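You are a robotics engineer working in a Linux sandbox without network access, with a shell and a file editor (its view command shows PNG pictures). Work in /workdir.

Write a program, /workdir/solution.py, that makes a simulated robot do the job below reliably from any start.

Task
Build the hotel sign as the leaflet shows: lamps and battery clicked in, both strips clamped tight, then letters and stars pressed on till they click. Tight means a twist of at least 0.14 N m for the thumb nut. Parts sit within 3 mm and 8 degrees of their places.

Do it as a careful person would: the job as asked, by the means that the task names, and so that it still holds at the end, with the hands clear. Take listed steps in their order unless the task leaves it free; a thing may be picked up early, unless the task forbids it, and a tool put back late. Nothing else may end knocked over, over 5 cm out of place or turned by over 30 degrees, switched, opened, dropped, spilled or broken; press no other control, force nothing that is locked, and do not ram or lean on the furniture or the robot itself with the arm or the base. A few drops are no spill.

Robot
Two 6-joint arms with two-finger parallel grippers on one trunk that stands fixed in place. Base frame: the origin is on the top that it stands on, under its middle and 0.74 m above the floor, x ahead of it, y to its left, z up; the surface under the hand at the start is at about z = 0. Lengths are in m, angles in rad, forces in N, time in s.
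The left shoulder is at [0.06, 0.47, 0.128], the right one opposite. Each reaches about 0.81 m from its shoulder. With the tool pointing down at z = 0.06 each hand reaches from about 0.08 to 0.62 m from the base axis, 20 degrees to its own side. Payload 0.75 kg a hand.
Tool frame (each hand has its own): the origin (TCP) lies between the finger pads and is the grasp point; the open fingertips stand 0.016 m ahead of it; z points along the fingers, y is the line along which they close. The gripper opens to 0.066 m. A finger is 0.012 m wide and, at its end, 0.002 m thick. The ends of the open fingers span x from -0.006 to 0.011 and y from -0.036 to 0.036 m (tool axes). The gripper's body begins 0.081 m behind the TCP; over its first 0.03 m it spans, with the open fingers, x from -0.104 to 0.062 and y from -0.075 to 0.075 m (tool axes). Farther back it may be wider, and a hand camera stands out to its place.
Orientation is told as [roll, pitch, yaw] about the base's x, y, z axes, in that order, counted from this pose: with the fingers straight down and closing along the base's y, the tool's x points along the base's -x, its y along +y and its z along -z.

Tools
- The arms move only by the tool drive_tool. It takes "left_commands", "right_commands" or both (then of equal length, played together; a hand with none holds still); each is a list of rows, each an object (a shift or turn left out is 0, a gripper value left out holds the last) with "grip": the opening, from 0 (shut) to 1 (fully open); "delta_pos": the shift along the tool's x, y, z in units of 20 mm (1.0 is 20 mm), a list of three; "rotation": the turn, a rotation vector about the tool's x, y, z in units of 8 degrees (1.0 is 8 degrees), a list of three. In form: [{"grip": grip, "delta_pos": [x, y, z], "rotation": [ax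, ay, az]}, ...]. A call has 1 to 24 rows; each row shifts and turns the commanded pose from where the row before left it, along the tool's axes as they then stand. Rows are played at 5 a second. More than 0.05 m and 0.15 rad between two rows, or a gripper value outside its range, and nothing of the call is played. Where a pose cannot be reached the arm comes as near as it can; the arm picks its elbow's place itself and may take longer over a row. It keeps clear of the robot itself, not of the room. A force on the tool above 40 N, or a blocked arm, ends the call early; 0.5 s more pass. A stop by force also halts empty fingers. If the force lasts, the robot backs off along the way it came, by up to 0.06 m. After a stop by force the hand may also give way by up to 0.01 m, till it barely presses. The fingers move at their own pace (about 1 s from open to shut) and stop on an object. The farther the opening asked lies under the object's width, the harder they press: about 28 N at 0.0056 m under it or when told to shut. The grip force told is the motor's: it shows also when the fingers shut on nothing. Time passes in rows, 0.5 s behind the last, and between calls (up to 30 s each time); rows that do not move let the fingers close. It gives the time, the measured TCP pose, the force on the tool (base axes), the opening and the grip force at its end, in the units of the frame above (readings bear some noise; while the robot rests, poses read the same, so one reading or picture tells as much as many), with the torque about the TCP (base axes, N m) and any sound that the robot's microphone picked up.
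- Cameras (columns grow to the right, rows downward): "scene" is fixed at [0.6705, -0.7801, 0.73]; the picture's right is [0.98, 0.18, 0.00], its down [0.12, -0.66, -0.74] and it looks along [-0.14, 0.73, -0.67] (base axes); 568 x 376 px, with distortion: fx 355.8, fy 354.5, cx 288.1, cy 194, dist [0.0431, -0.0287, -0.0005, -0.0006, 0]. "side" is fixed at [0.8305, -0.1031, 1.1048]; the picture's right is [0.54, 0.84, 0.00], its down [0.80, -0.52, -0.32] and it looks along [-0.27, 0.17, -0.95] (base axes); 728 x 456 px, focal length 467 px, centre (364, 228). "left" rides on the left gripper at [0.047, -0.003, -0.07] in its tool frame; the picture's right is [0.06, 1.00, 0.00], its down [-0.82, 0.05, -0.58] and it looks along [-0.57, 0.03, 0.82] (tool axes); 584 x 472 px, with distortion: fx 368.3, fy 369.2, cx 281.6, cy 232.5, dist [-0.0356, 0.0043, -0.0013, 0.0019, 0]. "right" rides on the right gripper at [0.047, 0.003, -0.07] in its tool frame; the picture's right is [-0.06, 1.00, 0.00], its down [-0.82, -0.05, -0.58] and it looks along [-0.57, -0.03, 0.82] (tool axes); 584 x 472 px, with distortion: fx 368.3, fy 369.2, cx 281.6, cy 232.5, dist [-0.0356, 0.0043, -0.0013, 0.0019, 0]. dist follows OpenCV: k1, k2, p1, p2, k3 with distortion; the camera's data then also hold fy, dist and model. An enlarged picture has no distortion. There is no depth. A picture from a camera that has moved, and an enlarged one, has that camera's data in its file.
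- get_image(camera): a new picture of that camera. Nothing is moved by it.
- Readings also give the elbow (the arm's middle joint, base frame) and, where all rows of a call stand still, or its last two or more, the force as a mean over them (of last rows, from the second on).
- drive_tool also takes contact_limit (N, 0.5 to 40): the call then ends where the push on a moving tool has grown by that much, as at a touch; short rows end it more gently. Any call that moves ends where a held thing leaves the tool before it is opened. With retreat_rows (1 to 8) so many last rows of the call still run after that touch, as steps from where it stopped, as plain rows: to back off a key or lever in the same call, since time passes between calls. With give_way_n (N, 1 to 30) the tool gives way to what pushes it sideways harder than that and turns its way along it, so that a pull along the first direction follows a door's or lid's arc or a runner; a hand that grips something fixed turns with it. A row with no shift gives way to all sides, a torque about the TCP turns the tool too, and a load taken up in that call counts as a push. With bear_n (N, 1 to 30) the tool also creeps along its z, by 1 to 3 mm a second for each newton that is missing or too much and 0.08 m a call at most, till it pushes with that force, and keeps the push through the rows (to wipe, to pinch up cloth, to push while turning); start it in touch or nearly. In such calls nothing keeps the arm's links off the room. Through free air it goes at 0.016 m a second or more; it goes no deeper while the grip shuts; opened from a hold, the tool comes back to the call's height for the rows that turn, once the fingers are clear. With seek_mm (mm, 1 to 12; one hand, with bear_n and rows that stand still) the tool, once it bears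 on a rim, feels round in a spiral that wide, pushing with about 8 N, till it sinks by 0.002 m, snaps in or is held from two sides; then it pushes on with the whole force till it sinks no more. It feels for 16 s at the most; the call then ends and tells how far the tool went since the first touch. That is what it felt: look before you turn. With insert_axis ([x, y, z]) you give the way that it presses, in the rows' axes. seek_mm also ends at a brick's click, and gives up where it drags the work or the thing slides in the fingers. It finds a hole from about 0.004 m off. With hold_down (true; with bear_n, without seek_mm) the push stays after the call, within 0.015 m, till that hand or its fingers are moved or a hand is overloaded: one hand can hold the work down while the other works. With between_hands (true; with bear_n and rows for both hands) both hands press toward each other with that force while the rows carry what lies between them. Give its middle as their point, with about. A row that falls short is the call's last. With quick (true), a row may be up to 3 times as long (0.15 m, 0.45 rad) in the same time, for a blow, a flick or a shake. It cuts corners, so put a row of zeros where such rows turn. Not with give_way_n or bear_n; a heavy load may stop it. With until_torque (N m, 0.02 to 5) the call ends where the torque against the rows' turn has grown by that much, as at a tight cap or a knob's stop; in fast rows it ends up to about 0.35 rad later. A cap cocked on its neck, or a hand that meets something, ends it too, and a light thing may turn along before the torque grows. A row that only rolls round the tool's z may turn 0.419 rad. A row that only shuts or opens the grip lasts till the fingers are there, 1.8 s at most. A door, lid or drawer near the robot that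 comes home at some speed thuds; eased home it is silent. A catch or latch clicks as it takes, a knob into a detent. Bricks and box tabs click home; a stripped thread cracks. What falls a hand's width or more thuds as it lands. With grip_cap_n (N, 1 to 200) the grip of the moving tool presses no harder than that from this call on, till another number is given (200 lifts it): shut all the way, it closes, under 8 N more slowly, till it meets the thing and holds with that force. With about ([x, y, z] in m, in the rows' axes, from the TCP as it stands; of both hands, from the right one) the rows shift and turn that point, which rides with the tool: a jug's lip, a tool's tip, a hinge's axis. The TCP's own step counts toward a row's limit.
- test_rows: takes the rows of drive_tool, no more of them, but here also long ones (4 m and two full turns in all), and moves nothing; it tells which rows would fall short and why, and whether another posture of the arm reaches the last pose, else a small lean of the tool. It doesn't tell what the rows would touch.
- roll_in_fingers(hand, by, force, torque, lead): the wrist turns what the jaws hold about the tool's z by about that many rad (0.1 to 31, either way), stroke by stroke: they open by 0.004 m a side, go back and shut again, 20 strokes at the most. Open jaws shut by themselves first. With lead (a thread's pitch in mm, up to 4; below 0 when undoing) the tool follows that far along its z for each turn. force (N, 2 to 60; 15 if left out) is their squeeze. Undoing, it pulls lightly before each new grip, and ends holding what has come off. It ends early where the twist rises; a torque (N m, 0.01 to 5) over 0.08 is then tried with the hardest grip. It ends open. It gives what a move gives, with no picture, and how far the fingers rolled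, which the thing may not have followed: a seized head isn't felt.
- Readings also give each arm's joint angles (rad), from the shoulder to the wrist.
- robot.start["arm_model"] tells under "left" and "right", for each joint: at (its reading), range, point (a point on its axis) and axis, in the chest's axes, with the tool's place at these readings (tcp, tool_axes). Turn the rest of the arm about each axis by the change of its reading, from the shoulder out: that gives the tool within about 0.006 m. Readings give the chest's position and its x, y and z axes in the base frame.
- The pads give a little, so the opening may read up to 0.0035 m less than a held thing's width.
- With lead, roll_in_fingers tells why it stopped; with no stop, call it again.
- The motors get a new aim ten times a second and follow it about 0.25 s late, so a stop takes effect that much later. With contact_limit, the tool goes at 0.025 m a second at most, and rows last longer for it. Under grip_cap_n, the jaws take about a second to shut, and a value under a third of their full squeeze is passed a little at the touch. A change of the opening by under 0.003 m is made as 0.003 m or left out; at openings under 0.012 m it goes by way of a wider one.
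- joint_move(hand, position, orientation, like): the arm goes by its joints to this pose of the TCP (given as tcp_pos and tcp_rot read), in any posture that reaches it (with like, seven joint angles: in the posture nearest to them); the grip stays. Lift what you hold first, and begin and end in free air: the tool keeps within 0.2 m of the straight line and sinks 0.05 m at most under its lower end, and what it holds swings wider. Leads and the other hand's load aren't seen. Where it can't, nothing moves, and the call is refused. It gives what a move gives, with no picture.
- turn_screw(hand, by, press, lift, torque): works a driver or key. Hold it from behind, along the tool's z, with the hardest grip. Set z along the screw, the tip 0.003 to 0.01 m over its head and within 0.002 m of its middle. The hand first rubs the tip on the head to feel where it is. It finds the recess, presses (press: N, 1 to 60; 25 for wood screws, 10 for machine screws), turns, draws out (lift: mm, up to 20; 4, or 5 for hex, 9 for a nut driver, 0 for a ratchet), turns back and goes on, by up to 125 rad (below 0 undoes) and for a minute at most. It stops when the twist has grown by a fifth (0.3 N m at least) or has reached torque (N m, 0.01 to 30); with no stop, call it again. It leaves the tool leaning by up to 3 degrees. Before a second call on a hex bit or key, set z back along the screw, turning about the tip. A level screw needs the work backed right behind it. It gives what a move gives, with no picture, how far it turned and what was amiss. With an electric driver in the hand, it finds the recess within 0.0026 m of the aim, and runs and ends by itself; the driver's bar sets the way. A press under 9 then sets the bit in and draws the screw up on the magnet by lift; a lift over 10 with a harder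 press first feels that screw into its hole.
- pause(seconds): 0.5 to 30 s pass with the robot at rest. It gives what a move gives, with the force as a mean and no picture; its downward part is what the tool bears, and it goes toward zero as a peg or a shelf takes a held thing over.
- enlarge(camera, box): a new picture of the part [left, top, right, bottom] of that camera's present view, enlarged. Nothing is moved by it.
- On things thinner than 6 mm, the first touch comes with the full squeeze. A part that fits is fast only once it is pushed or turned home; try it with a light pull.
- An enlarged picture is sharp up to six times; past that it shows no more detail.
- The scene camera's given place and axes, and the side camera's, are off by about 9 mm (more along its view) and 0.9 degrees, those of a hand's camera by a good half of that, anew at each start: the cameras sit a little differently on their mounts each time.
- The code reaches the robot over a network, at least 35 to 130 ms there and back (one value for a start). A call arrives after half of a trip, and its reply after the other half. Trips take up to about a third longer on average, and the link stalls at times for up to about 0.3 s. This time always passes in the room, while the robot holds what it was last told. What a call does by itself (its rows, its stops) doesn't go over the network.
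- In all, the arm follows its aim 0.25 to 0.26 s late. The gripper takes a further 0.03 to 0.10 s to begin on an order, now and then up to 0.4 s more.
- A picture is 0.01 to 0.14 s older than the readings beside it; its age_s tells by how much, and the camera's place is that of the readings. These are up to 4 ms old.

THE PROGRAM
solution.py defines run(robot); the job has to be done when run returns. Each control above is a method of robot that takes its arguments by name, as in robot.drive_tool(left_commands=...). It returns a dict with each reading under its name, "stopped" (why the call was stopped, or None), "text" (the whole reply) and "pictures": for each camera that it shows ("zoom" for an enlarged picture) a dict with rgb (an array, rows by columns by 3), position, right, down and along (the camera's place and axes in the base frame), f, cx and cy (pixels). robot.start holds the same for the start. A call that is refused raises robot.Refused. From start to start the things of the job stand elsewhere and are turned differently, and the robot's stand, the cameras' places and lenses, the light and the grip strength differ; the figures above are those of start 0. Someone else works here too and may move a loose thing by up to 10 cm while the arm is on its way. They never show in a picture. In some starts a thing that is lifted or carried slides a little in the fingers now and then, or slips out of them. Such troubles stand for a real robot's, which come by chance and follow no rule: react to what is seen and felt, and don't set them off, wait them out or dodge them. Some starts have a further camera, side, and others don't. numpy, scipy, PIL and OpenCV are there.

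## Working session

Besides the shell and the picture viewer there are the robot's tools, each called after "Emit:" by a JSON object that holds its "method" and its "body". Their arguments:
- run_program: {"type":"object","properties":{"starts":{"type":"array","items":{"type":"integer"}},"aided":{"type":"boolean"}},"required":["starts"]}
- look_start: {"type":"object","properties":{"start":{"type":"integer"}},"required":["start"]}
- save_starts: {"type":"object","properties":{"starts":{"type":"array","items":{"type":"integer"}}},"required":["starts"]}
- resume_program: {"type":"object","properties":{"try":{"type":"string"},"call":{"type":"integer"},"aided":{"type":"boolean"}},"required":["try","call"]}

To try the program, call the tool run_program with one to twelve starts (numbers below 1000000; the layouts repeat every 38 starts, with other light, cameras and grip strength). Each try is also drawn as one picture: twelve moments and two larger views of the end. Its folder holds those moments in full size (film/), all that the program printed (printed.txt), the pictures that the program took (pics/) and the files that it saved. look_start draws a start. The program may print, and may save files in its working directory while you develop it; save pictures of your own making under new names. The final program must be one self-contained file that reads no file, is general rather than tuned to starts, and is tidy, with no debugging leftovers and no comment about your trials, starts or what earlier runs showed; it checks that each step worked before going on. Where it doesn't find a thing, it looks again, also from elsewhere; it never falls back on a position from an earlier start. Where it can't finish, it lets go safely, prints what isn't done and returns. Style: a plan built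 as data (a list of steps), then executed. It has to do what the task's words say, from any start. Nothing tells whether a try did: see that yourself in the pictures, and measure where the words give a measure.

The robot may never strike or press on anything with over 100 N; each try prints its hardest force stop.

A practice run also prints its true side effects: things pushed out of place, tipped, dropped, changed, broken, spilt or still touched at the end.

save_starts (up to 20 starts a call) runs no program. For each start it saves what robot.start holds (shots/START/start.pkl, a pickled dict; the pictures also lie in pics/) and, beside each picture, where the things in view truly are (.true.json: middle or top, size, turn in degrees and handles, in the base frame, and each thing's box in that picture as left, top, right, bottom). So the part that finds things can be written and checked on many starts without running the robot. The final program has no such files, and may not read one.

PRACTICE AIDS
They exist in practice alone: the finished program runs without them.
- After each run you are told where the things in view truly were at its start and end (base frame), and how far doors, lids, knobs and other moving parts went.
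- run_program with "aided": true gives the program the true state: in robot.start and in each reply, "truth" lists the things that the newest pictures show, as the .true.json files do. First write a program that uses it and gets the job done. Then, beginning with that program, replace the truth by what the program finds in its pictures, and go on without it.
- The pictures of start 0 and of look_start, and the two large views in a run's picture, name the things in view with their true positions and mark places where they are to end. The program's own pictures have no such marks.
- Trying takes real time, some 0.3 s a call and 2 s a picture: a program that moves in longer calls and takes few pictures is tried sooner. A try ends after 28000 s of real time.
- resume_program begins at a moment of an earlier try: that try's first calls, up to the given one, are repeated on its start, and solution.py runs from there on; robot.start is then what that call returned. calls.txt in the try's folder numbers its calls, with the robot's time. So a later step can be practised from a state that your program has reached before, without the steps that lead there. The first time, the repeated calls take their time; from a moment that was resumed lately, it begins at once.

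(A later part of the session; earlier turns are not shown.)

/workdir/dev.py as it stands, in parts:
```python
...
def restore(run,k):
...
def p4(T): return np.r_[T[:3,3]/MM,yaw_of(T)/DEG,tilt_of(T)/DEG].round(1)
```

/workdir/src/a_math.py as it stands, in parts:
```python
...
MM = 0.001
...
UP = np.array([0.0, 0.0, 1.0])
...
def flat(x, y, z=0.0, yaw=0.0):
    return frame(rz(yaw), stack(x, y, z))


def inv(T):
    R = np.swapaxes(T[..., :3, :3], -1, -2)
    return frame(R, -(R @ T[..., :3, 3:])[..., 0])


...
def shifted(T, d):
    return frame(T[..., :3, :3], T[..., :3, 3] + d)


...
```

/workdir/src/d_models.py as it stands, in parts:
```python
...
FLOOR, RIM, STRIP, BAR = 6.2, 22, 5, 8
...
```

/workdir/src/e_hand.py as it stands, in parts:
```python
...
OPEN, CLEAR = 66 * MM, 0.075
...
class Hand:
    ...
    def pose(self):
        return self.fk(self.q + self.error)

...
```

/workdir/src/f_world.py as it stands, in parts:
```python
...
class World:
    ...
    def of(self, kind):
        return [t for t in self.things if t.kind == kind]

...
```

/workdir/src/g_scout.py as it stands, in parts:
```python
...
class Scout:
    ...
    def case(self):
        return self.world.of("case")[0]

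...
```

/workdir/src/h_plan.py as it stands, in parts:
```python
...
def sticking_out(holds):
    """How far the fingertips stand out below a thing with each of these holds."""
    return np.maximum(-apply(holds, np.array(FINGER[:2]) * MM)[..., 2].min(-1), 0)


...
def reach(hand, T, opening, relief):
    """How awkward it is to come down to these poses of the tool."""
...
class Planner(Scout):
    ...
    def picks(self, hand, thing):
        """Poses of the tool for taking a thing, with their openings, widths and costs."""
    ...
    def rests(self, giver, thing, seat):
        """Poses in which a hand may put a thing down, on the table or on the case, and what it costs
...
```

```bash
cd /workdir; sed -n 182,420p runs/028_start8/log.txt | grep -v "^     " | cut -c1-170 | grep -v "  case \|shots" | head -70; cat src/h_plan.py
```

```text
  KEPT lamp [ 76.  -35.    6.2 180.    0. ] v064
STEP 5 click in a lamp call 180 t 210.8 cpu 46 MB 241
  route lamp [492 164   9   0  89] None
  confirm lamp True 0.85 [491.7 163.4   9.1   0.   89.4] v065
  route lamp [492 163   9   0  89] None
!!! TROUBLE in pick no way is seen to bring the lamp to its place v066
  DRAG [445  -5   0 -92   0] ('->', [418, -5, 0, -82, 0], 'left', [-105, 0, 12], 'lean', 0, 3)
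  DRAG [419  -3   0 -81   0] None
  route lamp [490 163   8   0  89] None
  confirm lamp True 0.86 [489.2 162.3   8.   -0.1  89.2] v071
  route lamp [489 162   8   0  89] None
!!! TROUBLE in pick no way is seen to bring the lamp to its place v072
  DRAG [419  -1   0 -80   0] ('->', [446, -32, 0, -75, 0], 'right', [132, 35, 14], 'lean', 8, 3)
  DRAG [443 -35   0 -74   0] None
  route lamp [489 163   8  -1  89] None
  confirm lamp True 0.85 [489.6 162.    8.3  -0.5  89.3] v077
  route lamp [490 162   8  -1  89] None
!!! TROUBLE in pick no way is seen to bring the lamp to its place v078
  DRAG [443 -36   0 -74   0] ('->', [452, 3, 0, -69, 0], 'right', [132, -35, 14], 'lean', -8, 3)
  DRAG [451   5   0 -70   0] None
  route lamp [489 163   9  -1  89] None
  confirm lamp True 0.83 [490.  162.6   8.   -0.5  89.2] v083
  route lamp [490 163   8   0  89] None
!!! TROUBLE in pick no way is seen to bring the lamp to its place v084
  DRAG [450   5   0 -71   0] ('->', [460, -31, 0, -65, 0], 'left', [-132, -35, 14], 'lean', 8, 3)
  DRAG [466 -31   0 -64   0] None
  route lamp [490 163   9  -1  89] None
  confirm lamp True 0.82 [490.1 163.    9.8  -0.2  89.4] v089
  route lamp [490 163  10   0  89] None
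!!! TROUBLE in pick no way is seen to bring the lamp to its place v090
  DRAG [465 -32   0 -63   0] ('->', [477, 9, 0, -53, 0], 'right', [132, -34, 14], 'lean', -15, 4)
  DRAG [475  10   0 -53   0] None
  route lamp [490 164  10  -1  89] None
  confirm lamp True 0.82 [489.6 162.1  10.   -0.3  89.4] v095
  route lamp [490 162  10   0  89] None
!!! TROUBLE in pick no way is seen to bring the lamp to its place v096
  DRAG [474  11   0 -54   0] ('->', [498, -19, 0, -60, 0], 'left', [-132, 35, 13], 'lean', 0, 3)
  DRAG [500 -19   0 -59   0] None
  route lamp [489 166   8   0  89] ('left', 'lean', -19, 'open', 57, 'tip', [0, -3, 9], 'elbow 0.60')
  thing 0.91 [488.3 163.6   9.3   0.   90.9] change [-0.8  1.1  2.   1.7 -0.2 -0.2] v101
  thing 0.92 [488.7 162.8   9.   -0.1  91.1] change [ 0.3 -0.3  0.8  0.2  0.4 -0.5] v102
  load 0.95 K [-5.7 -0.  14.6] v103
  onward 4.0 ([450, 230, 9, 100, 25], 'REST', 'lean', 45, 'elbow 1.86') tip [-0.  -4.1  8.8] firm [0.2]
  route lamp [449 229   5 100   0] ('left', 'lean', 22, 'open', 33, 'tip', [1, 0, 6], 'elbow 1.06')
  thing 0.95 [449.1 232.3   8.  100.6   0. ] change [ 3.6 -0.4  3.2  0.   0.   0.7] v104
  thing 0.96 [448.6 231.2   7.9 100.4   0.4] change [-1.   0.7 -0.1  0.  -0.4 -0.2] v105
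  load 0.90 K [ 0.2 -0.1 19.3] v106
  onward 2.1 ([515, 25, 6, -59, 0], 'SEAT', 'lean', 23, 'elbow 0.78') tip [ 2.  -0.1  5. ] firm [0.]
  sight 0.80 rel [-18.5   1.3  86.5   0.7  -1.1   0.2] K [ 0.3 -0.1 19.1] case 0.83 [500.7 -19.6  -0.1 -59.7   0.2] v107
  sight 0.79 rel [-1.2 -0.8 23.4  0.1  0.2 -0.4] K [ 0.1 -0.1 19.4] case 0.79 [500.  -19.4  -0.  -59.7   0.1] v108
  sight 0.84 rel [-0.3 -1.  11.2 -0.2  0.3 -0.1] K [ 0.1 -0.1 19.4] case 0.76 [499.9 -19.6   0.  -59.8   0.2] v109
  sight 0.85 rel [-0.9 -1.  10.1 -0.1  0.4 -0. ] K [ 0.1 -0.1 19.4] case 0.75 [500.5 -18.8  -0.  -59.7   0.1] v110
  sight 0.83 rel [ 0.5 -0.3 10.8  0.   0.  -0. ] K [ 0.1 -0.1 19.4] case 0.75 [500.4 -18.8  -0.  -59.7   0.1] v111
  sight 0.88 rel [ 1.3  0.5  6.6 -0.1  0.1  0.2] K [ 0.1 -0.1 19.3] case 0.74 [500.5 -18.8  -0.1 -59.7   0.2] v112
  sight 0.87 rel [-0.4  0.4  6.4  0.1  0.9  0.2] K [ 0.1 -0.1 19.1] case 0.75 [500.1 -19.9  -0.2 -59.9   0.1] v113
  sight 0.87 rel [-0.4  0.4  6.5 -0.   1.   0.2] K [ 0.  -0.1 19.2] case 0.75 [500.6 -20.    0.1 -59.8   0.1] v114
  sight 0.87 rel [-1.   0.1  7.6  0.1  1.4  0.1] K [ 0.  -0.1 19.2] case 0.75 [500.6 -19.6   0.1 -59.8   0.2] v115
  sight 0.81 rel [ 0.3  0.6 12.9  0.2  1.3  0.1] K [ 0.1 -0.1 19.2] case 0.76 [500.6 -19.3  -0.1 -59.8   0. ] v116
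  sight 0.82 rel [ 1.2 -0.2 14.1  0.2  1.1 -0.1] K [ 0.  -0.1 19.2] case 0.76 [500.8 -19.4   0.1 -59.8   0.1] v117
  sight 0.86 rel [-0.4 -0.2  6.4 -0.1  1.6  0.1] K [ 0.  -0.1 19.1] case 0.75 [501.  -20.4  -0.1 -59.9   0.1] v118
  KEPT lamp [-30.   35.    6.2   0.    0. ] v119
STEP 6 set the case within reach call 410 t 488.6 cpu 78 MB 241
  DRAG [501 -20   0 -60   0] ('->', [458, -15, 0, -80, 0], 'right', [132, -34, 14], 'lean', -15, 6)


# ---------------------------------------------------------------- choosing grips and ways

def either_height(*grips):
    return [(x, y, z, way, width, dislike + extra) for x, y, way, width, dislike in grips
            for z, extra in ((5, 0), (7, 0.3))]


# Where the fingertips go (mm), the direction in which they close (degrees), the width, the dislike.
STRIP_GRIPS = [(0, 0, -3, 90, 50, 0), (0, 0, 0.3, 90, 50, 1)]
CASE_GRIPS = [(x, 0, 12, 90, 26, 0) for x in (-105, -55, 0, 55, 105)] \
    + [(x, y, 13, 0, 21, 0.3) for x in (-131.5, 131.5) for y in (-ROW, ROW)]
GRIPS = {
    "lamp": either_height((0, 0, 90, 18, 0), (0, 0, 0, 42, 0.2)),
    "battery": either_height((0, 0, 90, 28, 0), (0, 0, 0, 56, 0.3)),
    "letter strip": STRIP_GRIPS,
    "star strip": STRIP_GRIPS,
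    "bar": [(0, 0, -2.5, 0, 20, 0), (0, 0, -0.5, 0, 20, 0.4), (0, 0, 1.5, 0, 20, 0.8)],
    "nut": [(0, 0, 4, way, 22, 0) for way in range(0, 180, 30)],
    "H": either_height((0, 0, 0, 34, 0), (-12, 0, 90, 40, 2), (12, 0, 90, 40, 2)),
    "O": either_height((0, 0, 0, 34, 0), (0, 0, 90, 40, 0.1)),
    "T": either_height((0, 0, 90, 40, 0), (0, 0, 0, 10, 0.2)),
    "E": either_height((-10, 0, 90, 40, 0), (-2.5, 0, 0, 29, 0.6)),
    "L": either_height((-11, 0, 90, 40, 0), (-12, 2, 0, 10, 0.2)),
    "star": [(3 * math.cos(way * DEG), 3 * math.sin(way * DEG), 4.5, way, 32, 0) for way in range(90, 450, 72)],
}
LAID = RAILED + ("nut",)
LEANS = np.array([0, 8, 15, 22, 28, 33, 37, 40, 43, 46, 55, 62, 70])
WOBBLES = np.array([(4, 3), (4, -3), (-4, 3), (-4, -3)]) * DEG
RELAY, DRAG = 1.5, 2.0
STRIDE, FOOTING = 0.015, 0.13
OUTLINE = Shape(14).mark(box(-142, 142, -61, 61), 15, ANY).solid(box(0, 1, 0, 1), 0).done().point
SPIN, NUT_GRIP = np.arange(-2.8, 2.81, 0.2), 7.5 * MM


def holds_of(grips, most=46):
    """Frames of the tool on a thing, with the width and the dislike of each."""
    x, y, z, way, width, dislike = np.array(grips, float).T
    leans = LEANS[LEANS <= most] * DEG
    k, flip, lean = every(np.arange(len(x)), (-90, 90), np.r_[-leans[1:], leans])
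    T = tool_at(stack(x[k], y[k], z[k] + 4 * np.abs(np.sin(lean))) * MM, (way[k] + flip) * DEG, lean)
    return shifted(T, T[:, :3, 2] * (3.5 * MM, 3.5 * MM, 0)), width[k] * MM, dislike[k]


def firmness(kind, holds, slack=0.0):
    """How little these holds are liked for setting a thing in; infinite where they aren't a proper grip."""
    x, y, z, way, _, dislike = np.array(GRIPS[kind], float).T
    pad = apply(holds, [TIP - UP * 3.5 * MM])[:, 0] / MM
    closing = np.c_[np.cos(way * DEG), np.sin(way * DEG), 0 * way]
    if kind == "nut":
        square, aside = np.abs(holds[:, 2:3, 1]) < 0.1, np.linalg.norm(pad[:, :2], axis=1, keepdims=True) + 0 * x
    else:
        square = np.abs(holds[:, :3, 1] @ closing.T) > math.cos((7 + slack) * DEG)
        aside = np.abs((pad[:, :1] - x) * closing[:, 1] - (pad[:, 1:2] - y) * closing[:, 0])
    along, higher = aside < 5.5 + slack + 8 * (kind in RAILED), np.abs(pad[:, 2:] - 3.2 - z)
    return np.where(square & along & (higher < 3.2 + slack / 2 + 2.3 * (kind in LAID)), dislike, np.inf).min(1)


def sticking_out(holds):
    """How far the fingertips stand out below a thing with each of these holds."""
    return np.maximum(-apply(holds, np.array(FINGER[:2]) * MM)[..., 2].min(-1), 0)


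def turns_of(kind):
    fold = SYMMETRY.get(kind, 1)
    return flat(0, 0, 0, np.arange(fold) * TURN / fold)


def onto(base, step):
    """Poses in the plane, as x, y and yaw, that lie at these steps from a base."""
    c, s = np.cos(base[..., 2]), np.sin(base[..., 2])
    return base + stack(c * step[..., 0] - s * step[..., 1], s * step[..., 0] + c * step[..., 1], step[..., 2])


def drags_of(grips):
    """Where the case goes, step by step, when it is dragged by each grip in each direction. The grip
    can't twist it against its friction, so it is given the turn that it takes by itself."""
    x, y = np.array(grips)[:, None, :2].transpose(2, 0, 1) * MM
    dx, dy = STRIDE * np.cos(np.arange(16) * TURN / 16), STRIDE * np.sin(np.arange(16) * TURN / 16)
    turn = (x * dy - y * dx) / (FOOTING ** 2 + x ** 2 + y ** 2)
    poses = [np.zeros(turn.shape + (3,))]
    for _ in range(15):
        poses.append(onto(poses[-1], onto(stack(x + dx, y + dy, turn), stack(-x, -y, 0.0))))
    return np.stack(poses[1:], 2)


def apart(A, B):
    """How far the ends of the case lie from each other in these two poses."""
    ends = np.array([(-END, 0, 0), (END, 0, 0)]) * MM
    return np.linalg.norm(apply(A, ends) - apply(B, ends), axis=-1).max(-1)


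def longest_run(good):
    edges = np.flatnonzero(np.diff(np.r_[0, good, 0])).reshape(-1, 2)
    return slice(*max(edges, key=np.ptp, default=(0, 0)))


def reach(hand, T, opening, relief):
    """How awkward it is to come down to these poses of the tool."""
    lean = np.arccos(np.clip(-T[..., 2, 2], -1, 1)) / (30 * DEG)
    cost = relief.cost(hand, T, opening) + lean ** 2 * np.where(T[..., 2, 0] < 0, 0.7, 0.35)
    cost += 2 * np.abs(T[..., 2, 1])
    reached = np.isfinite(cost)
    cost[reached] += 0.3 * relief.cost(hand, above(T[reached], CLEAR), OPEN)
    return cost


class Ease:
    """A table of how awkward it is for a hand to grip at each place, for each direction in which the
    fingers close, and to turn a nut there. Only the leaflet counts as being in the way."""

    CORNER, CELL, FINE, WORST = np.array([0.225, -0.5]), 0.025, 4, 9.0

    def __init__(self, hand, leaflets):
        x, y, way, lean = np.meshgrid(np.arange(22), np.arange(41), np.arange(24) * 15 * DEG,
                                      np.array([0, -15, 15, -28, 28, -37, 35]) * DEG, indexing="ij", sparse=True)
        relief, R = Relief(leaflets), tool_at((0, 0, 0), way + TURN / 4, lean)
        tips = stack(x, y, 0) * self.CELL + np.r_[self.CORNER, 0.025]
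        cost = np.array([reach(hand, shifted(R[0], row), 45 * MM, relief) for row in tips])
        upright = cost[..., 0]
        share = np.isfinite(upright).mean(-1)
        spin = np.where(share > 0.33, 2 * upright.min(-1) + 2 * (1 - share), np.inf)
        cost = cost.min(-1).reshape(22, 41, 2, 12).min(2)
        table = np.minimum(np.dstack([cost, cost.min(-1), spin]), self.WORST).astype(np.float32)
        self.table = ndimage.zoom(table, [((n - 1) * self.FINE + 1) / n for n in (22, 41)] + [1], order=1)

    def at(self, xy, column):
        i, j = np.moveaxis(np.rint((xy[..., :2] - self.CORNER) * (self.FINE / self.CELL)).astype(int), -1, 0)
        inside = (i >= 0) & (i < self.table.shape[0]) & (j >= 0) & (j < self.table.shape[1])
        return np.where(inside, self.table[i * inside, j * inside, column], self.WORST)

    def grip(self, xy, way=None):
        return self.at(xy, 12 if way is None else np.rint(way / (15 * DEG)).astype(int) % 12)

    def spin(self, xy):
        return self.at(xy, 13)


class Planner(Scout):
    """Weighs grips, places to put a thing down on its way, and places for the case."""

    def __init__(self, robot):
        super().__init__(robot)
        self.ease, self.failed = {}, []

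    def look_round(self):
        self.survey()
        self.ease = {hand: Ease(hand, self.world.of("leaflet")) for hand in self.hands}

    def picks(self, hand, thing):
        """Poses of the tool for taking a thing, with their openings, widths and costs."""
        toppled = tilt_of(thing.pose) > TOPPLED
        holds, width, dislike = holds_of(GRIPS[thing.kind], 70 if toppled else 46)
        ways = [(thing.pose, 15 * MM, 0), (thing.pose, 7 * MM, 0.5)]
        if not toppled and thing.kind not in RAILED:
            upright = flat(*thing.middle[:2], thing.pose[2, 3], yaw_of(thing.pose))
            nearer = unit((hand.shoulder - thing.middle) * (1, 1, 0)) * MM
            ways += [(shifted(upright, short * nearer) @ flat(0, 0, 0, twist * DEG), 22 * MM, 0.6 + abs(twist) / 15 + short / 4)
                     for twist in (-30, -15, 0, 15, 30) for short in (0, 7)]
        T = np.concatenate([pose @ holds for pose, _, _ in ways])
        opening = np.concatenate([np.minimum(width + extra, OPEN) for _, extra, _ in ways])
        cost = np.concatenate([0.3 * dislike + extra for _, _, extra in ways])
        P = apply(thing.pose, thing.shape.point)
        sunk = np.clip(np.percentile(self.world.ground().height(P) - P[:, 2], 95), 0, 3 * MM)
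        cost += reach(hand, shifted(T, UP * sunk), opening, self.world.relief(thing))
        for failed in self.failed:
            near = np.linalg.norm(T[:, :3, 3] - failed[:3, 3], axis=1) < 0.03
            cost += 0.7 * near * (np.einsum("nij,ij", T[:, :3, :3], failed[:3, :3]) > 1 + 2 * math.cos(18 * DEG))
        good = np.isfinite(cost)
        return T[good], opening[good], np.tile(width, len(ways))[good], cost[good]

    def seating(self, hand, kind, holds, width, seat, relief):
        """Costs of setting a thing in with these holds, for each way round that it fits. Holds that are
        only planned come out a little otherwise, and a low camera is bad for pressing."""
        cost = np.tile(firmness(kind, holds), (len(turns_of(kind)), 1))
        firm = np.isfinite(cost[0])
        lift = UP * (sticking_out(holds[firm])[:, None] + 2 * MM) * (kind in LAID)
        T = shifted(seat @ turns_of(kind)[:, None] @ holds[firm], lift)
        opening = np.broadcast_to(width[firm] + 4 * MM, T.shape[:2])
        extra = 2 * reach(hand, T, opening, relief) + 12 * np.minimum(T[..., 2, 0], 0) ** 2 * (kind not in LAID)
        good = np.isfinite(extra)
        for yaw, lean in WOBBLES if len(holds) > 1 else ():
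            near = frame(rz(yaw) @ T[good, :3, :3] @ ry(lean), T[good, :3, 3] - UP * MM)
            extra[good] += 0.8 * np.isinf(relief.cost(hand, near, opening[good]))
        cost[:, firm] += extra
        return cost

    def spots(self, radius, *without):
        """Level places within the working area that have this much room round them."""
        relief = self.world.relief(*without)
        height = relief.maps[0] * np.float32(relief.STEP)
        even = cv2.morphologyEx(height, cv2.MORPH_GRADIENT, np.ones((3, 3))) < 1.5 * MM
        room = cv2.distanceTransform((even & (height < 9 * MM)).astype(np.uint8), cv2.DIST_L2, 3) * MM
        P = stack(*every(np.arange(0.30, 0.62, 0.0125), np.arange(-0.42, 0.43, 0.0125)), 0)
        j, i = np.round((P[:, :2] - relief.corner) / MM).astype(int).T
        P[:, 2] = height[i, j]
        good = (room[i, j] > radius + 6 * MM) & (relief.from_leaflet(P) > radius + 0.02)
        return P[good], 20 * np.maximum(radius + 0.03 - room[i, j][good], 0)

    def footing(self, thing, poses, relief):
        """Those of these poses at which a thing would stand firmly, each raised to what bears it there."""
        shape = thing.shape
        P = stack(*every(*(np.arange(a + MM, b, 2.25 * MM) for a, b in zip(shape.low, shape.high))), 0.0)
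        P = P[shape.height_at(P) > 0]
        P = P[::1 + len(P) // 400]
        z = relief.height(apply(poses, P), 2).max(1)
        borne = relief.height(apply(poses, P)) > z[:, None] - MM
        span = np.where(borne[..., None], (P - P.mean(0))[:, :2] @ ring(0, 0, 1, 8).T, 0).max(1)
        return shifted(poses, z[:, None] * UP)[span.min(1) > 6 * MM]

    def rests(self, giver, thing, seat):
        """Poses in which a hand may put a thing down, on the table or on the case, and what it costs
        to go on from each to the seat."""
        kind, relief, chosen = thing.kind, self.world.relief(thing), []
        places, tight = self.spots(min(norm(thing.shape.high), 0.032), thing)
        for taker in self.hands:
            for k in np.argsort(self.ease[giver].grip(places) + self.ease[taker].grip(places) + tight):
                if len(chosen) < (7 if taker is self.left else 12) and all(norm(places[k, :2] - c) > 0.03 for c in chosen):
                    chosen.append(places[k, :2])
        k, yaw = every(np.arange(len(chosen)), np.arange(18) * 20 * DEG)
        low = self.footing(thing, flat(*np.reshape(chosen, (-1, 2))[k].T, 0, yaw), relief)
        x, y, yaw = every(np.arange(-108, 109, 9) * MM, np.array([-ROW, 0, ROW]) * MM, np.arange(12) * 30 * DEG)
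        high = self.footing(thing, self.case.pose @ flat(x, y, 0, yaw), relief)
        high = high[np.abs(high[:, 2, 3] / MM - RIM - STRIP / 2) < STRIP]
        high = high[np.argsort(sum(ease.grip(high[:, :3, 3]) for ease in self.ease.values()))[:90]]
        poses = np.concatenate([low[low[:, 2, 3] < 9 * MM], high])
        holds, width, _ = holds_of(GRIPS[kind], 40)
        sort = holds[:, 2, 0].round(2) + 3 * (sticking_out(holds) > 0)
        cost = np.full(len(poses), np.inf if seat is not None else 0.0)
        for hand in self.hands if seat is not None else ():
            last = self.seating(hand, kind, holds, width, seat, relief).min(0)
            best = [i for like in np.unique(sort) for i in np.argsort(np.where(sort == like, last, np.inf))[:2]
                    if sort[i] == like and np.isfinite(last[i])]
            take = reach(hand, poses[:, None] @ holds[best], np.minimum(width[best] + 15 * MM, OPEN), relief)
            cost = np.minimum(cost, (take + last[best]).min(1, initial=np.inf))
        poses, cost = poses[np.isfinite(cost)], cost[np.isfinite(cost)]
        cost += RELAY + (1 if seat is not None else 3) * (poses[:, 2, 3] > 9 * MM)
        if tilt_of(thing.pose) > TOPPLED:
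            rocked = frame(np.array([turn(angle * DEG) for turn in (rx, ry) for angle in (-25, 25)]))
            rocked = shifted(rocked, -apply(rocked, thing.shape.point)[..., 2:].min(1) * UP)
            poses, cost = (poses[:, None] @ rocked).reshape(-1, 4, 4), np.repeat(cost, len(rocked))
        return poses, cost

    def onward(self, hand, thing, holds, width, before, seat, reluctance=0.0):
        """The best way on with one of these holds: its cost, the hold's index, the pose to bring the
        thing to, and the turn in its seat, which is None if that pose is only a rest."""
        relief, best = self.world.relief(thing), (np.inf, None, None, None)
        if seat is not None and len(holds):
            cost = before + self.seating(hand, thing.kind, holds, width, seat, relief)
            turn, k = np.unravel_index(cost.argmin(), cost.shape)
            if np.isfinite(cost.min()):
                best = cost.min(), k, seat @ turns_of(thing.kind)[turn], turns_of(thing.kind)[turn]
        if len(holds) and best[0] > before.min() + RELAY + 0.5 + reluctance:
            poses, after = self.rests(hand, thing, seat)
            some = np.argsort(before)[:60]
            poses = shifted(poses[:, None], sticking_out(holds[some])[:, None] * UP)
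            cost = reach(hand, poses @ holds[some], np.minimum(width[some] + 10 * MM, OPEN), relief)
            cost += before[some] + after[:, None] + reluctance
            if cost.min(initial=np.inf) < best[0]:
                rest, k = np.unravel_index(cost.argmin(), cost.shape)
                best = cost.min(), some[k], poses[rest, k], None
        return best

    def route(self, thing, seat):
        """The best start for bringing a thing to its seat: hand, pose of the tool and opening."""
        best = np.inf, (None, None, None)
        for hand in sorted(self.hands, key=lambda h: norm(h.shoulder - thing.middle)):
            T, opening, width, cost = self.picks(hand, thing)
            cost += 0.1 * np.abs(hand.ik(T) - hand.q).max(1, initial=0)
            if cost.min(initial=np.inf) < best[0]:
                total, k, _, _ = self.onward(hand, thing, inv(thing.pose) @ T, width, cost, seat)
                if total < best[0]:
                    best = total, (hand, T[k], opening[k])
        return best[1]

    def spindle(self, hand, seat, relief):
        """Joint angles that turn the upright tool about a nut, as far as it is free to, and their cost."""
        q = np.tile(hand.ik(frame(DOWN, seat[:3, 3] + UP * (TIP[2] + NUT_GRIP))), (len(SPIN), 1))
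        q[:, 5] = SPIN
        cost = relief.cost(hand, hand.fk(q), 34 * MM)
        run = longest_run(np.isfinite(cost))
        if run.stop - run.start < 8 or norm(hand.fk(q[0])[:2, 3] - seat[:2, 3]) > MM:
            return q[:0], np.inf
        return q[run], 2 * cost[run].mean() + 2 * (1 - len(cost[run]) / len(SPIN))

    # the case

    def case_grips(self):
        strips = [(x, seat[1, 3] / MM, RIM + 0.5, 90, 50, 0) for kind, seat in self.world.built
                  if kind in RAILED[:2] for x in (-95, -45, 0, 45, 95)]
        return strips or CASE_GRIPS

    def crowding(self, relief, xy, yaw):
        """How close the case comes to other things at these places: 0 with room round it, 40 and more touching."""
        P = apply(flat(xy[..., 0], xy[..., 1], 0, yaw), OUTLINE)
        gap = relief.from_leaflet(P).min(-1)
        hits = [(relief.height(P, margin) > MM).any(-1) | (gap < 0.012 + MARGINS[margin] * MM) for margin in (1, 3, 5)]
        outside = (P[..., 0].min(-1) < 0.26) | (xy[..., 0] > 0.62) | (np.abs(P[..., 1]).max(-1) > 0.4)
        return 40 * hits[0] + 6 * (hits[1] | outside) + 0.5 * hits[2]

    def labour(self, jobs, xy, yaw):
        """How hard it is to set these parts in with the case at each of these places."""
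        places, tight = self.spots(0.027, self.case)
        shared = np.min([sum(self.ease[hand].grip(places, way * DEG) for hand in self.hands)
                         for way in range(0, 180, 15)], 0) + tight
        cases, relay = flat(xy[..., 0], xy[..., 1], 0, yaw), RELAY + 1 + sum(ease.grip(xy) for ease in self.ease.values())
        for k in np.argsort(shared)[:200:3]:
            covered = (np.abs(((places[k] - cases[..., None, :3, 3]) @ cases[..., :3, :2])[..., 0, :]) < (0.2, 0.12)).all(-1)
            relay = np.where(covered, relay, np.minimum(relay, RELAY + shared[k]))
        total = 0
        for kind, seat in jobs:
            point, passing = (cases @ seat[:, 3])[..., :2], relay + 5 * (kind in RAILED[:2]) + (kind == "bar")
            far = {hand: np.mean([ease.grip(t.middle) > 4 for t in self.world.of(kind)] or 0) for hand, ease in self.ease.items()}
            ways = {way: dislike for _, _, _, way, _, dislike in sorted(GRIPS[kind], key=lambda g: -g[5])}
            total += np.min([2 * self.ease[hand].grip(point, yaw + way * DEG) + dislike + passing * far[hand]
                             for hand in self.hands for way, dislike in ways.items()], 0)
            if kind == "nut":
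                total += 2 * np.min([self.ease[hand].spin(point) for hand in self.hands], 0)
        return total

    def case_moves(self, jobs, later, shunned):
        """Drags of the case that lead, in a few of them, to where these jobs are easier, best first.
        The jobs of later on count too, as the case is easier to shift than to turn."""
        relief, here, grips = self.world.relief(self.case), self.case.pose, self.case_grips()
        size, cell = np.array([45, 45, 48]), np.array([0.0125, 0.0125, TURN / 48])
        start = np.r_[here[:2, 3], yaw_of(here)]
        grid = start + (stack(*np.indices(size)) - size // 2) * cell
        toll = np.array([self.crowding(relief, row[..., :2], row[..., 2]) for row in grid])
        free, goal = toll < (1 if (toll < 1).sum() > 300 else 7), np.full(size, np.inf)
        free[tuple(size // 2)] = True
        near = ndimage.maximum_filter(free, 3, mode="wrap")
        for some in [jobs] + later:
            labour = np.full(size, 200.0)
            labour[near] = self.labour(some, grid[near][:, :2], grid[near][:, 2])
            labour = np.where(free, ndimage.uniform_filter(labour, 3, mode="wrap"), 200)
            goal = np.where(free, labour, np.inf) if some is jobs else goal + np.minimum(
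                labour, np.minimum(labour.min((0, 1)) + 2 * DRAG, labour.min() + 6 * DRAG))
        for pose in shunned:
            goal += 30 * (apart(flat(grid[..., 0], grid[..., 1], 0, grid[..., 2]), pose) < 0.035)
        slips, points, ways = drags_of(grips), np.array(grips)[:, None, None, :2] * MM, np.array(grips)[:, 3, None, None] * DEG
        states, spent, first, best = start[None], np.zeros(1), None, {}
        for _ in range(4):
            ends = onto(states[:, None, None, None], slips)
            index = np.rint((ends - start) / cell).astype(int) + size // 2
            index = np.ravel_multi_index(np.moveaxis(index, -1, 0), size, mode=("clip", "clip", "wrap"))
            tips = onto(ends, np.concatenate([points, ways[..., None]], -1))
            awkward = np.min([np.maximum.accumulate(self.ease[hand].grip(tips, tips[..., 2]), -1) for hand in self.hands], 0)
            cost = DRAG + awkward * np.where(awkward > 4, 5, 0.7) + np.cumsum(0.03 + 0.05 * toll.ravel()[index], -1)
            cost = (spent[:, None, None, None] + cost).reshape(len(states), -1)
            first = np.arange(cost.size)[None] if first is None else np.broadcast_to(first[:, None], cost.shape)
            cost, first, index, ends = cost.ravel(), first.ravel(), index.ravel(), ends.reshape(-1, 3)
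            total = cost + goal.ravel()[index]
            for k in np.argsort(total)[:3000]:
                best[first[k]] = min(total[k], best.get(first[k], np.inf))
            order = np.flatnonzero(np.isfinite(total))
            if not len(order):
                break
            order = order[np.argsort(cost[order])]
            coarse = np.ravel_multi_index(np.array(np.unravel_index(index[order], size)) // 2, size)
            order = order[np.unique(coarse, return_index=True)[1]]
            order = order[np.argsort(cost[order] + 0.15 * goal.ravel()[index[order]])[:250]]
            states, spent, first = ends[order], cost[order], first[order]
        for action in sorted(best, key=best.get)[:80]:
            grip, way, last = np.unravel_index(action, slips.shape[:3])
            yield best[action] - goal[tuple(size // 2)], grips[grip], onto(start, slips[grip, way, :last + 1])

    def case_drag(self, jobs, later, shunned, gain):
        """The best drag that a hand can really make: hand, hold, width and the poses of the case; or None."""
        relief = self.world.relief(self.case)
        for loss, grip, path in self.case_moves(jobs, later, shunned):
            if -loss < gain:
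                break
            crowding = self.crowding(relief, path[:, :2], path[:, 2])
            if crowding[2:].max(initial=0) < 40 and crowding[-1] <= max(crowding[0], 6.5):
                holds, width, _ = holds_of([grip], 40)
                poses, opening, options = flat(path[:, 0], path[:, 1], 0, path[:, 2]), min(width[0] + 12 * MM, OPEN), []
                for hand in self.hands:
                    cost = reach(hand, self.case.pose @ holds, opening, self.world.relief())
                    for k in np.flatnonzero(np.isfinite(cost)):
                        T = poses @ holds[k]
                        if np.abs(np.diff(hand.ik(T), axis=0)).max(initial=0) < 1:
                            options.append((cost[k] + reach(hand, T, opening, relief).max(), hand, holds[k]))
                cost, hand, hold = min(options, key=lambda option: option[0], default=(np.inf, None, None))
                if np.isfinite(cost):
                    return hand, hold, width[0], poses
        return None
```

```bash
cd /workdir; export PYTHONPATH=$PYTHONPATH:.; grep -n "STEP 5" -A25 runs/027_start8/log.txt | grep -v "-     " | cut -c1-150 | head -14; cat > tmp/t32.py <<'EOF'
from dev import *
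b=restore(sys.argv[1],int(sys.argv[2]))
thing=b.world.of('lamp')[0]; print(p4(thing.pose), thing.pose.round(2), p4(b.case.pose))
seat=b.case.pose@flat(-30*MM,35*MM,FLOOR*MM)
for hand in b.hands:
    T,opening,width,cost=b.picks(hand,thing); print(hand.name,len(T))
    H=inv(thing.pose)@T
    for h,c,w,t in zip(H,cost,width,T): print('  cost %.1f w %d'%(c,w*1000),'z in thing',h[:3,2].round(2),'y',h[:3,1].round(2),'tool z',t[:3,2].round(2))
    poses,after=b.rests(hand,thing,seat); print(len(poses),np.sort(after)[:5])
    if len(T):
        relief=b.world.relief(thing)
        P=shifted(poses[:,None],sticking_out(H)[:,None]*UP)
        c=reach(hand,P@H,np.minimum(width+10*MM,OPEN),relief); print(np.isfinite(c).sum(0))
for t in b.world.things: print(t.kind,p4(t.pose))
EOF
python3 tmp/t32.py 028_start8 5; sed -n '/^class Relief/,/^class World/p' src/f_world.py
```

```text
[487.7 163.4   9.4   0.   90.1] [[ 1.   -0.   -0.    0.49]
 [-0.   -0.   -1.    0.16]
 [ 0.    1.   -0.    0.01]
 [ 0.    0.    0.    1.  ]] [447.2  -6.1   0.  -92.1   0. ]
left 0
1016 [2.35 2.35 2.35 2.35 2.35]
right 0
728 [2.35 2.35 2.35 2.35 2.35]
case [447.2  -6.1   0.  -92.1   0. ]
leaflet [ 338.6 -131.1    6.4   93.2   60. ]
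board [ 530.3 -331.8    1.    -0.1    0.5]
board [530.2 294.4  -1.2  -0.    0.4]
letter strip [ 530.  -340.2   17.2 -180.     0.3]
star strip [ 531.3 -422.9   17.8  179.9    0.4]
bar [ 460.  -276.    16.6   90.     0.6]
battery [ 564.2 -248.1    6.1  119.9    9.3]
bar [ 460.9 -227.3   10.    90.5    9.4]
E [ 520.5  247.2    4.4 -171.3    0.5]
O [596.7 169.5   3.    6.7  14. ]
L [690.5 279.6   1.5   0.9  10.3]
H [628.9 293.7   4.2 145.2   0.4]
T [624.3 353.4   4.3 -75.9   0.2]
nut [ 650.2 -277.1    7.1   12.3    0. ]
nut [ 613.1 -287.1    8.    35.9    0.2]
star [464.6 301.7   5.4   8.4   0.6]
star [550.1 335.3   4.7  26.3   0.1]
star [392.  272.    4.8  25.6   0.3]
lamp [487.7 163.4   9.4   0.   90.1]
class Relief:
    """The height of everything on the table, on a grid of 1 mm, widened by each of the margins."""

    STEP = 0.25 * MM

    def __init__(self, things):
        self.corner = np.array(AREA[::2])
        size = np.round((np.array(AREA[1::2]) - self.corner) / MM).astype(int)
        height = np.zeros(size[::-1], np.float32)
        for thing in things:
            T, shape = thing.pose, thing.shape
            if tilt_of(T) < 5 * DEG:
                M = np.c_[T[:2, :2] * shape.CELL, T[:2, :2] @ shape.corner + T[:2, 3] - self.corner] / MM
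                layer = cv2.warpAffine(shape.height, M, tuple(size), flags=cv2.INTER_NEAREST, borderValue=-1)
                np.maximum(height, layer + np.float32(T[2, 3]), out=height)
            elif thing.kind != "leaflet":
                P = apply(T, shape.point)
                hull = cv2.convexHull(np.round((P[:, :2] - self.corner) / MM).astype(np.int32))
                np.maximum(height, cv2.fillConvexPoly(np.zeros_like(height), hull, P[:, 2].max()), out=height)
        height = cv2.convertScaleAbs(height, alpha=1 / self.STEP)
        self.maps = np.array([height] + [cv2.dilate(height, disc(r)) for r in MARGINS])
        self.leaflets = [inv(t.pose) for t in things if t.kind == "leaflet"]

    def height(self, P, margin=-1):
        j, i = np.moveaxis(np.round((P[..., :2] - self.corner) / MM).astype(int), -1, 0)
        return self.STEP * self.maps[margin + 1, i.clip(0, self.maps.shape[1] - 1), j.clip(0, self.maps.shape[2] - 1)]

    def from_leaflet(self, P):
        gap = np.full(P.shape[:-1], np.inf)
        for T in self.leaflets:
            local = apply(T, P)
            gap = np.minimum(gap, np.linalg.norm(local - local.clip((-0.21, 0, -0.01), (0.21, 0.297, 0)), axis=-1))
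        return gap

    def gaps(self, hand, T, opening):
        """How far the gripper stays above the table's things, with three margins, and how far
        gripper and arm stay from the leaflet."""
        points, finger, margin = GRIPPER
        P = apply(T, points) + finger * (T[:, :3, 1] * np.reshape(opening, (-1, 1)) / 2)[:, None]
        bottom = P[..., 2] - np.take(MARGINS, margin) * 0.4 * MM
        over = [(bottom - self.height(P, np.minimum(margin + k, 5))).min(-1) for k in range(3)]
        middles, radii = hand.spheres(hand.ik(T))
        beside = np.minimum(self.from_leaflet(P).min(-1) - 5 * MM, (self.from_leaflet(middles) - radii).min(-1))
        return over, beside

    def cost(self, hand, T, opening, wary=6 * MM):
        """How awkward each of these poses of the tool is; infinite where it can't be taken."""
        shape = T.shape[:-2]
        T, opening = T.reshape(-1, 4, 4), np.broadcast_to(opening, shape).ravel()
        cost = hand.strain(T)
        reached = np.flatnonzero(np.isfinite(cost))
        for part in (reached[i:i + 300] for i in range(0, len(reached), 300)):
            over, beside = self.gaps(hand, T[part], opening[part])
            extra = 0.5 * (over[1] < -MM) + 0.3 * (over[2] < -MM) + 40 * np.maximum(wary + 0.015 - beside, 0)
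            cost[part] += np.where((over[0] < -MM) | (beside < wary), np.inf, extra)
        return cost.reshape(shape)


class World:grep: invalid option -- ' '
Usage: grep [OPTION]... PATTERNS [FILE]...
Try 'grep --help' for more information.
```

```bash
cd /workdir; sed -n 1138,1200p runs/028_start8/log.txt | grep -v "^     " | cut -c1-170 | head -40; echo ......; sed -n 1768,2040p runs/028_start8/log.txt | grep -v "^     " | cut -c1-170 | grep -v "sight" | head -90
```

```text
  KEPT H [-92. -35.  27.   0.   0.] v388
STEP 18 press on the O call 1137 t 1485.5 cpu 197 MB 269
  route O [597 170   3   7  14] ('left', 'lean', 26, 'open', 55, 'tip', [1, 0, 6], 'elbow 0.50')
  thing 0.82 [598.2 163.9   3.5   7.4   1.4] change [  0.8  -5.5   1.8 -12.6   0.2   0.7] v389
  route O [598 164   3   7   1] ('left', 'lean', 22, 'open', 55, 'tip', [1, 0, 6], 'elbow 0.76')
  thing 0.85 [599.6 166.    3.6   7.7  13.4] change [ 1.7  1.9  0.  12.   0.   0.3] v390
  route O [600 166   4   8  13] ('left', 'lean', 26, 'open', 55, 'tip', [1, 0, 6], 'elbow 0.43')
  thing 0.84 [598.3 163.6   2.5   7.8   1. ] change [ -1.7  -2.4  -0.5 -12.4   0.6   0.1] v391
  route O [598 164   3   8   1] ('left', 'lean', 22, 'open', 55, 'tip', [1, 0, 6], 'elbow 0.75')
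  thing 0.86 [599.4 165.9   3.4   7.7  13.3] change [ 1.5  2.2  0.9 12.4 -0.3 -0.1] v392
  route O [599 166   3   8  13] ('left', 'lean', 26, 'open', 55, 'tip', [1, 0, 6], 'elbow 0.42')
  thing 0.84 [597.9 163.8   2.4   8.    0.9] change [ -1.7  -2.1  -0.6 -12.5   0.4   0.3] v393
  route O [598 164   2   8   1] ('left', 'lean', 22, 'open', 55, 'tip', [1, 0, 6], 'elbow 0.75')
  thing 0.85 [599.4 166.6   3.4   7.9  12.9] change [ 1.9  2.5  1.  12.1 -0.4 -0.1] v394
!!! TROUBLE in pick the O doesn't lie as it seemed to v395
   case 0.68 [430.1  11.9   0.  -99.9   0. ] err [-0.1  1.5 -1.9  0.2  1.4  2.3] v396
  shots v397
  route O [599 167   3   8  13] ('left', 'lean', 24, 'open', 49, 'tip', [0, -2, 7], 'elbow 0.64')
  thing 0.87 [598.  166.5   3.    6.7  15.2] change [-1.4  0.  -0.4  2.2 -0.5 -1.2] v398
  thing 0.80 [598.  167.7   3.2   7.2  15.8] change [ 0.1  1.3 -0.2  0.6  1.7  0.3] v399
  load 0.66 K [ 0.5 -0.7 18.2] v400
  onward 3.2 ([312, 218, 0, 0, 0], 'REST', 'lean', 35, 'elbow 2.10') tip [-0.5 -1.3  4.2] firm [0.]
  route O [308 218   0  -1   0] ('left', 'lean', 0, 'open', 49, 'tip', [0, 0, 5], 'elbow 1.86')
  thing 0.89 [310.4 216.7   0.2  -1.5   0.8] change [ 2.1 -1.6  0.2 -0.1 -0.8 -0.7] v401
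  thing 0.89 [309.9 216.9   0.2  -1.3   0.8] change [-0.5  0.2 -0.  -0.5  1.4  0.2] v402
  load 0.78 K [ 4. -0. 22.] v403
  onward 0.1 ([404, 63, 27, -100, 0], 'SEAT', 'lean', -1, 'elbow 0.90') tip [-0.1 -0.1  6.5] firm [0.]
  sight 0.80 rel [-1.  -1.2 82.9  1.2  0.3  0.7] K [ 3.9 -0.  22.1] case 0.65 [ 430.3   13.3    0.  -100.3    0.6] v404
  sight 0.74 rel [-0.5 -1.6 22.6 -0.3 -0.3 -0.3] K [ 3.9  0.1 22. ] case 0.61 [ 431.6   12.4   -0.  -100.1    0.3] v405
......
  KEPT star [ 0. 35. 27. 72.  0.] v555
STEP 24 press on the star call 1734 t 2215.1 cpu 276 MB 269
  route star [392 272   5  26   0] ('left', 'lean', 28, 'open', 47, 'tip', [0, -3, 6], 'elbow 2.09')
  thing 0.79 [396.9 268.9   8.9  25.1   1. ] change [ 3.1 -4.9  4.1 -0.1 -1.  -0.4] v556
  thing 0.80 [395.4 268.7   9.9  24.8   0.7] change [-1.4  0.5  1.  -0.8  0.6 -0.3] v557
  load 0.84 K [-2.8 -2.8 24. ] v558
  onward 4.0 ([300, 418, 0, 100, 0], 'REST', 'lean', 32, 'elbow 2.27') tip [-0.9 -3.2 10.7] firm [inf]
  route star [300 417   0 100   0] ('left', 'lean', 28, 'open', 47, 'tip', [0, -3, 6], 'elbow 2.27')
  thing 0.85 [300.9 416.8   4.4 101.9   0.9] change [ 0.1 -1.   4.4  0.3 -0.9  2. ] v559
  thing 0.90 [301.  416.6   3.7 101.8   0.1] change [-0.3 -0.1 -0.6 -0.3  1.  -0.1] v560
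  load 0.94 K [-2.2 -2.4 22.8] v561
  onward 3.9 ([300, 418, 0, 100, 0], 'REST', 'lean', 29, 'elbow 2.26') tip [-0.1 -3.3  9.3] firm [inf]
  route star [300 417   0 100   0] ('left', 'lean', 28, 'open', 47, 'tip', [0, -3, 6], 'elbow 2.27')
  thing 0.88 [301.8 417.6   3.7  99.8   0.7] change [ 0.7 -2.   3.7 -0.2 -0.7 -0.1] v562
  thing 0.89 [301.3 416.7   3.3  99.5   0.6] change [-0.8  0.7 -0.4  0.7  1.  -0.3] v563
  load 0.94 K [-1.1 -2.4 22.6] v564
  onward 3.9 ([300, 418, 0, 100, 0], 'REST', 'lean', 29, 'elbow 2.27') tip [-0.9 -2.7  8.6] firm [inf]
  route star [301 416   0 100   0] ('left', 'lean', 28, 'open', 47, 'tip', [0, -3, 6], 'elbow 2.27')
  thing 0.88 [302.5 416.7   4.3  99.1   0.8] change [ 0.3 -1.8  4.3 -0.3 -0.7 -0.8] v565
  thing 0.86 [301.4 416.4   3.3  99.    0.5] change [-0.2  1.2 -1.1  0.3  1.2 -0. ] v566
  load 0.90 K [-2.6 -2.6 23.1] v567
  onward 3.9 ([300, 418, 0, 100, 0], 'REST', 'lean', 29, 'elbow 2.26') tip [ 0.  -3.5  9.7] firm [inf]
!!! TROUBLE in fetch the star doesn't get into a hand that reaches its place v568
   case 0.65 [ 427.7   15.    -0.  -101.3    0.2] err [-0.   1.  -1.2  0.5  1.2  3.5] v569
  shots v570
  DRAG [ 428   15    0 -101    0] ('->', [445, -3, 0, -97, 0], 'right', [95, 35, 23], 'lean', 8, 2)
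   case 0.12 [ 430.4   16.8   -0.1 -100.5    0.1] err [-2.   1.3 -2.   5.1  1.8  4.8] v571
   case 0.65 [438.3   5.2   0.  -95.8   0.3] err [-1.9  0.9 -1.5  5.1  1.4  5.3] v572
  DRAG [438   5   0 -96   0] ('->', [415, 16, 0, -91, 0], 'left', [-44, 35, 24], 'lean', 15, 2)
   case 0.15 [440.9   3.5   0.2 -96.6   0.6] err [-0.2  0.9 -1.3  1.7  1.1  3.2] v573
   case 0.66 [415.   14.4  -0.  -90.4   0.3] err [-0.1  1.3 -1.6  0.7  1.5  3.8] v574
  DRAG [415  14   0 -90   0] None
  route star [299 418   0 100   0] ('left', 'lean', 33, 'open', 47, 'tip', [-2, 3, 7], 'elbow 1.84')
  thing 0.75 [299.  420.1  -2.1 100.    1.3] change [ 1.9 -0.3 -2.1  0.6 -1.2  0.1] v575
  thing 0.92 [300.1 418.9   3.1 100.    0. ] change [-1.3 -0.8  5.3 -0.6  1.2 -0. ] v576
  load 0.90 K [-4.1  3.1 23. ] v577
  onward 4.6 ([300, 368, 0, 40, 0], 'REST', 'lean', 38, 'elbow 1.80') tip [-2.3  2.4 11. ] firm [inf]
  route star [298 368   0  40   0] ('left', 'lean', 33, 'open', 47, 'tip', [-2, 3, 7], 'elbow 1.88')
  thing 0.75 [299.2 368.   -0.4  39.9   1.2] change [ 1.  -0.5 -0.4  0.3 -1.2 -0.1] v578
  thing 0.90 [299.8 366.3   3.5  39.6   0.1] change [-0.6 -1.6  4.  -0.4  1.3 -0.2] v579
  load 0.93 K [ 2.8 -0.1 26.2] v580
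  onward 4.5 ([300, 368, 0, 0, 0], 'REST', 'lean', 35, 'elbow 1.96') tip [-0.  -5.1  9.5] firm [inf]
  route star [300 367   0   0   0] ('left', 'lean', 33, 'open', 47, 'tip', [-2, 3, 7], 'elbow 2.11')
  thing 0.72 [300.3 366.5   2.1  -1.1   1.4] change [ 0.4 -0.1  2.1  1.  -1.  -1. ] v581
  thing 0.89 [299.7 366.2   3.8  -0.7   0. ] change [-0.5 -0.2  1.7 -1.   1.   0.4] v582
  load 0.95 K [-2.1  2.6 23.3] v583
  onward 4.4 ([300, 368, 0, 40, 0], 'REST', 'lean', 32, 'elbow 1.87') tip [-2.5  1.6  9.7] firm [inf]
  route star [299 369   0  40   0] ('left', 'lean', 33, 'open', 47, 'tip', [-2, 3, 7], 'elbow 1.88')
  thing 0.77 [299.9 368.2   1.2  39.2   1.5] change [ 0.6 -1.3  1.2  0.6 -1.4 -0.9] v584
  thing 0.91 [299.8 367.    3.7  39.    0.1] change [-0.8 -0.8  2.5 -0.7  1.5 -0.2] v585
!!! TROUBLE in see_load the star has slipped out of the fingers v586
   case 0.68 [412.8  14.8  -0.1 -90.2   0.3] err [-0.1  1.2 -1.7  0.3  1.6  3.8] v587
  find {'star': 1} star 0.81/1.00 [293 366   4 164   1]
  shots v588
  confirm star True 0.77 [294.8 366.5   1.2 163.8   0.5] v589
  route star [295 367   1 164   0] ('left', 'lean', 33, 'open', 47, 'tip', [-2, 3, 7], 'elbow 2.07')
  thing 0.82 [295.2 368.2   3.7 163.9   1.4] change [ 0.1 -1.7  2.4  1.4 -1.3  0.1] v590
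  thing 0.92 [296.1 368.5   4.6 164.    0.1] change [-0.8 -0.5  0.9 -1.1  0.9  0.1] v591
  load 0.88 K [-1.7  2.5 23.4] v592
  onward 4.3 ([550, 330, 5, 0, 0], 'REST', 'lean', 28, 'elbow 1.07') tip [-2.3  1.9  9.6] firm [inf]
  route star [550 329   5   0   0] ('left', 'lean', 33, 'open', 47, 'tip', [-2, 3, 7], 'elbow 1.08')
  thing 0.71 [549.2 328.4   6.9  -0.1   0.4] change [-1.  -0.8  2.1  0.2  0.4 -0.1] v593
  thing 0.85 [550.1 328.6   6.8  -0.1   0.1] change [ 0.8  0.2 -0.  -0.3 -0.3  0. ] v594
  load 0.87 K [-1.5  2.8 21.9] v595
  onward 4.4 ([550, 330, 5, -160, 0], 'REST', 'lean', 32, 'elbow 1.30') tip [-2.2  1.9  8.4] firm [inf]
  route star [ 550  330    5 -160    0] ('left', 'lean', 33, 'open', 47, 'tip', [-2, 3, 7], 'elbow 1.24')
  thing 0.77 [ 549.5  329.5    5.9 -161.1    1.3] change [ 0.6  0.7  1.2  0.9 -0.9 -1.3] v596
  thing 0.84 [ 549.3  330.1    7.8 -161.1    0.1] change [ 0.  -0.6  1.9 -0.9  0.8  0. ] v597
  load 0.82 K [-2.3  2.  19.9] v598
  onward 1.1 ([448, -45, 27, -162, 0], 'SEAT', 'lean', 36, 'elbow 0.82') tip [-1.5  3.   7.2] firm [0.]
```

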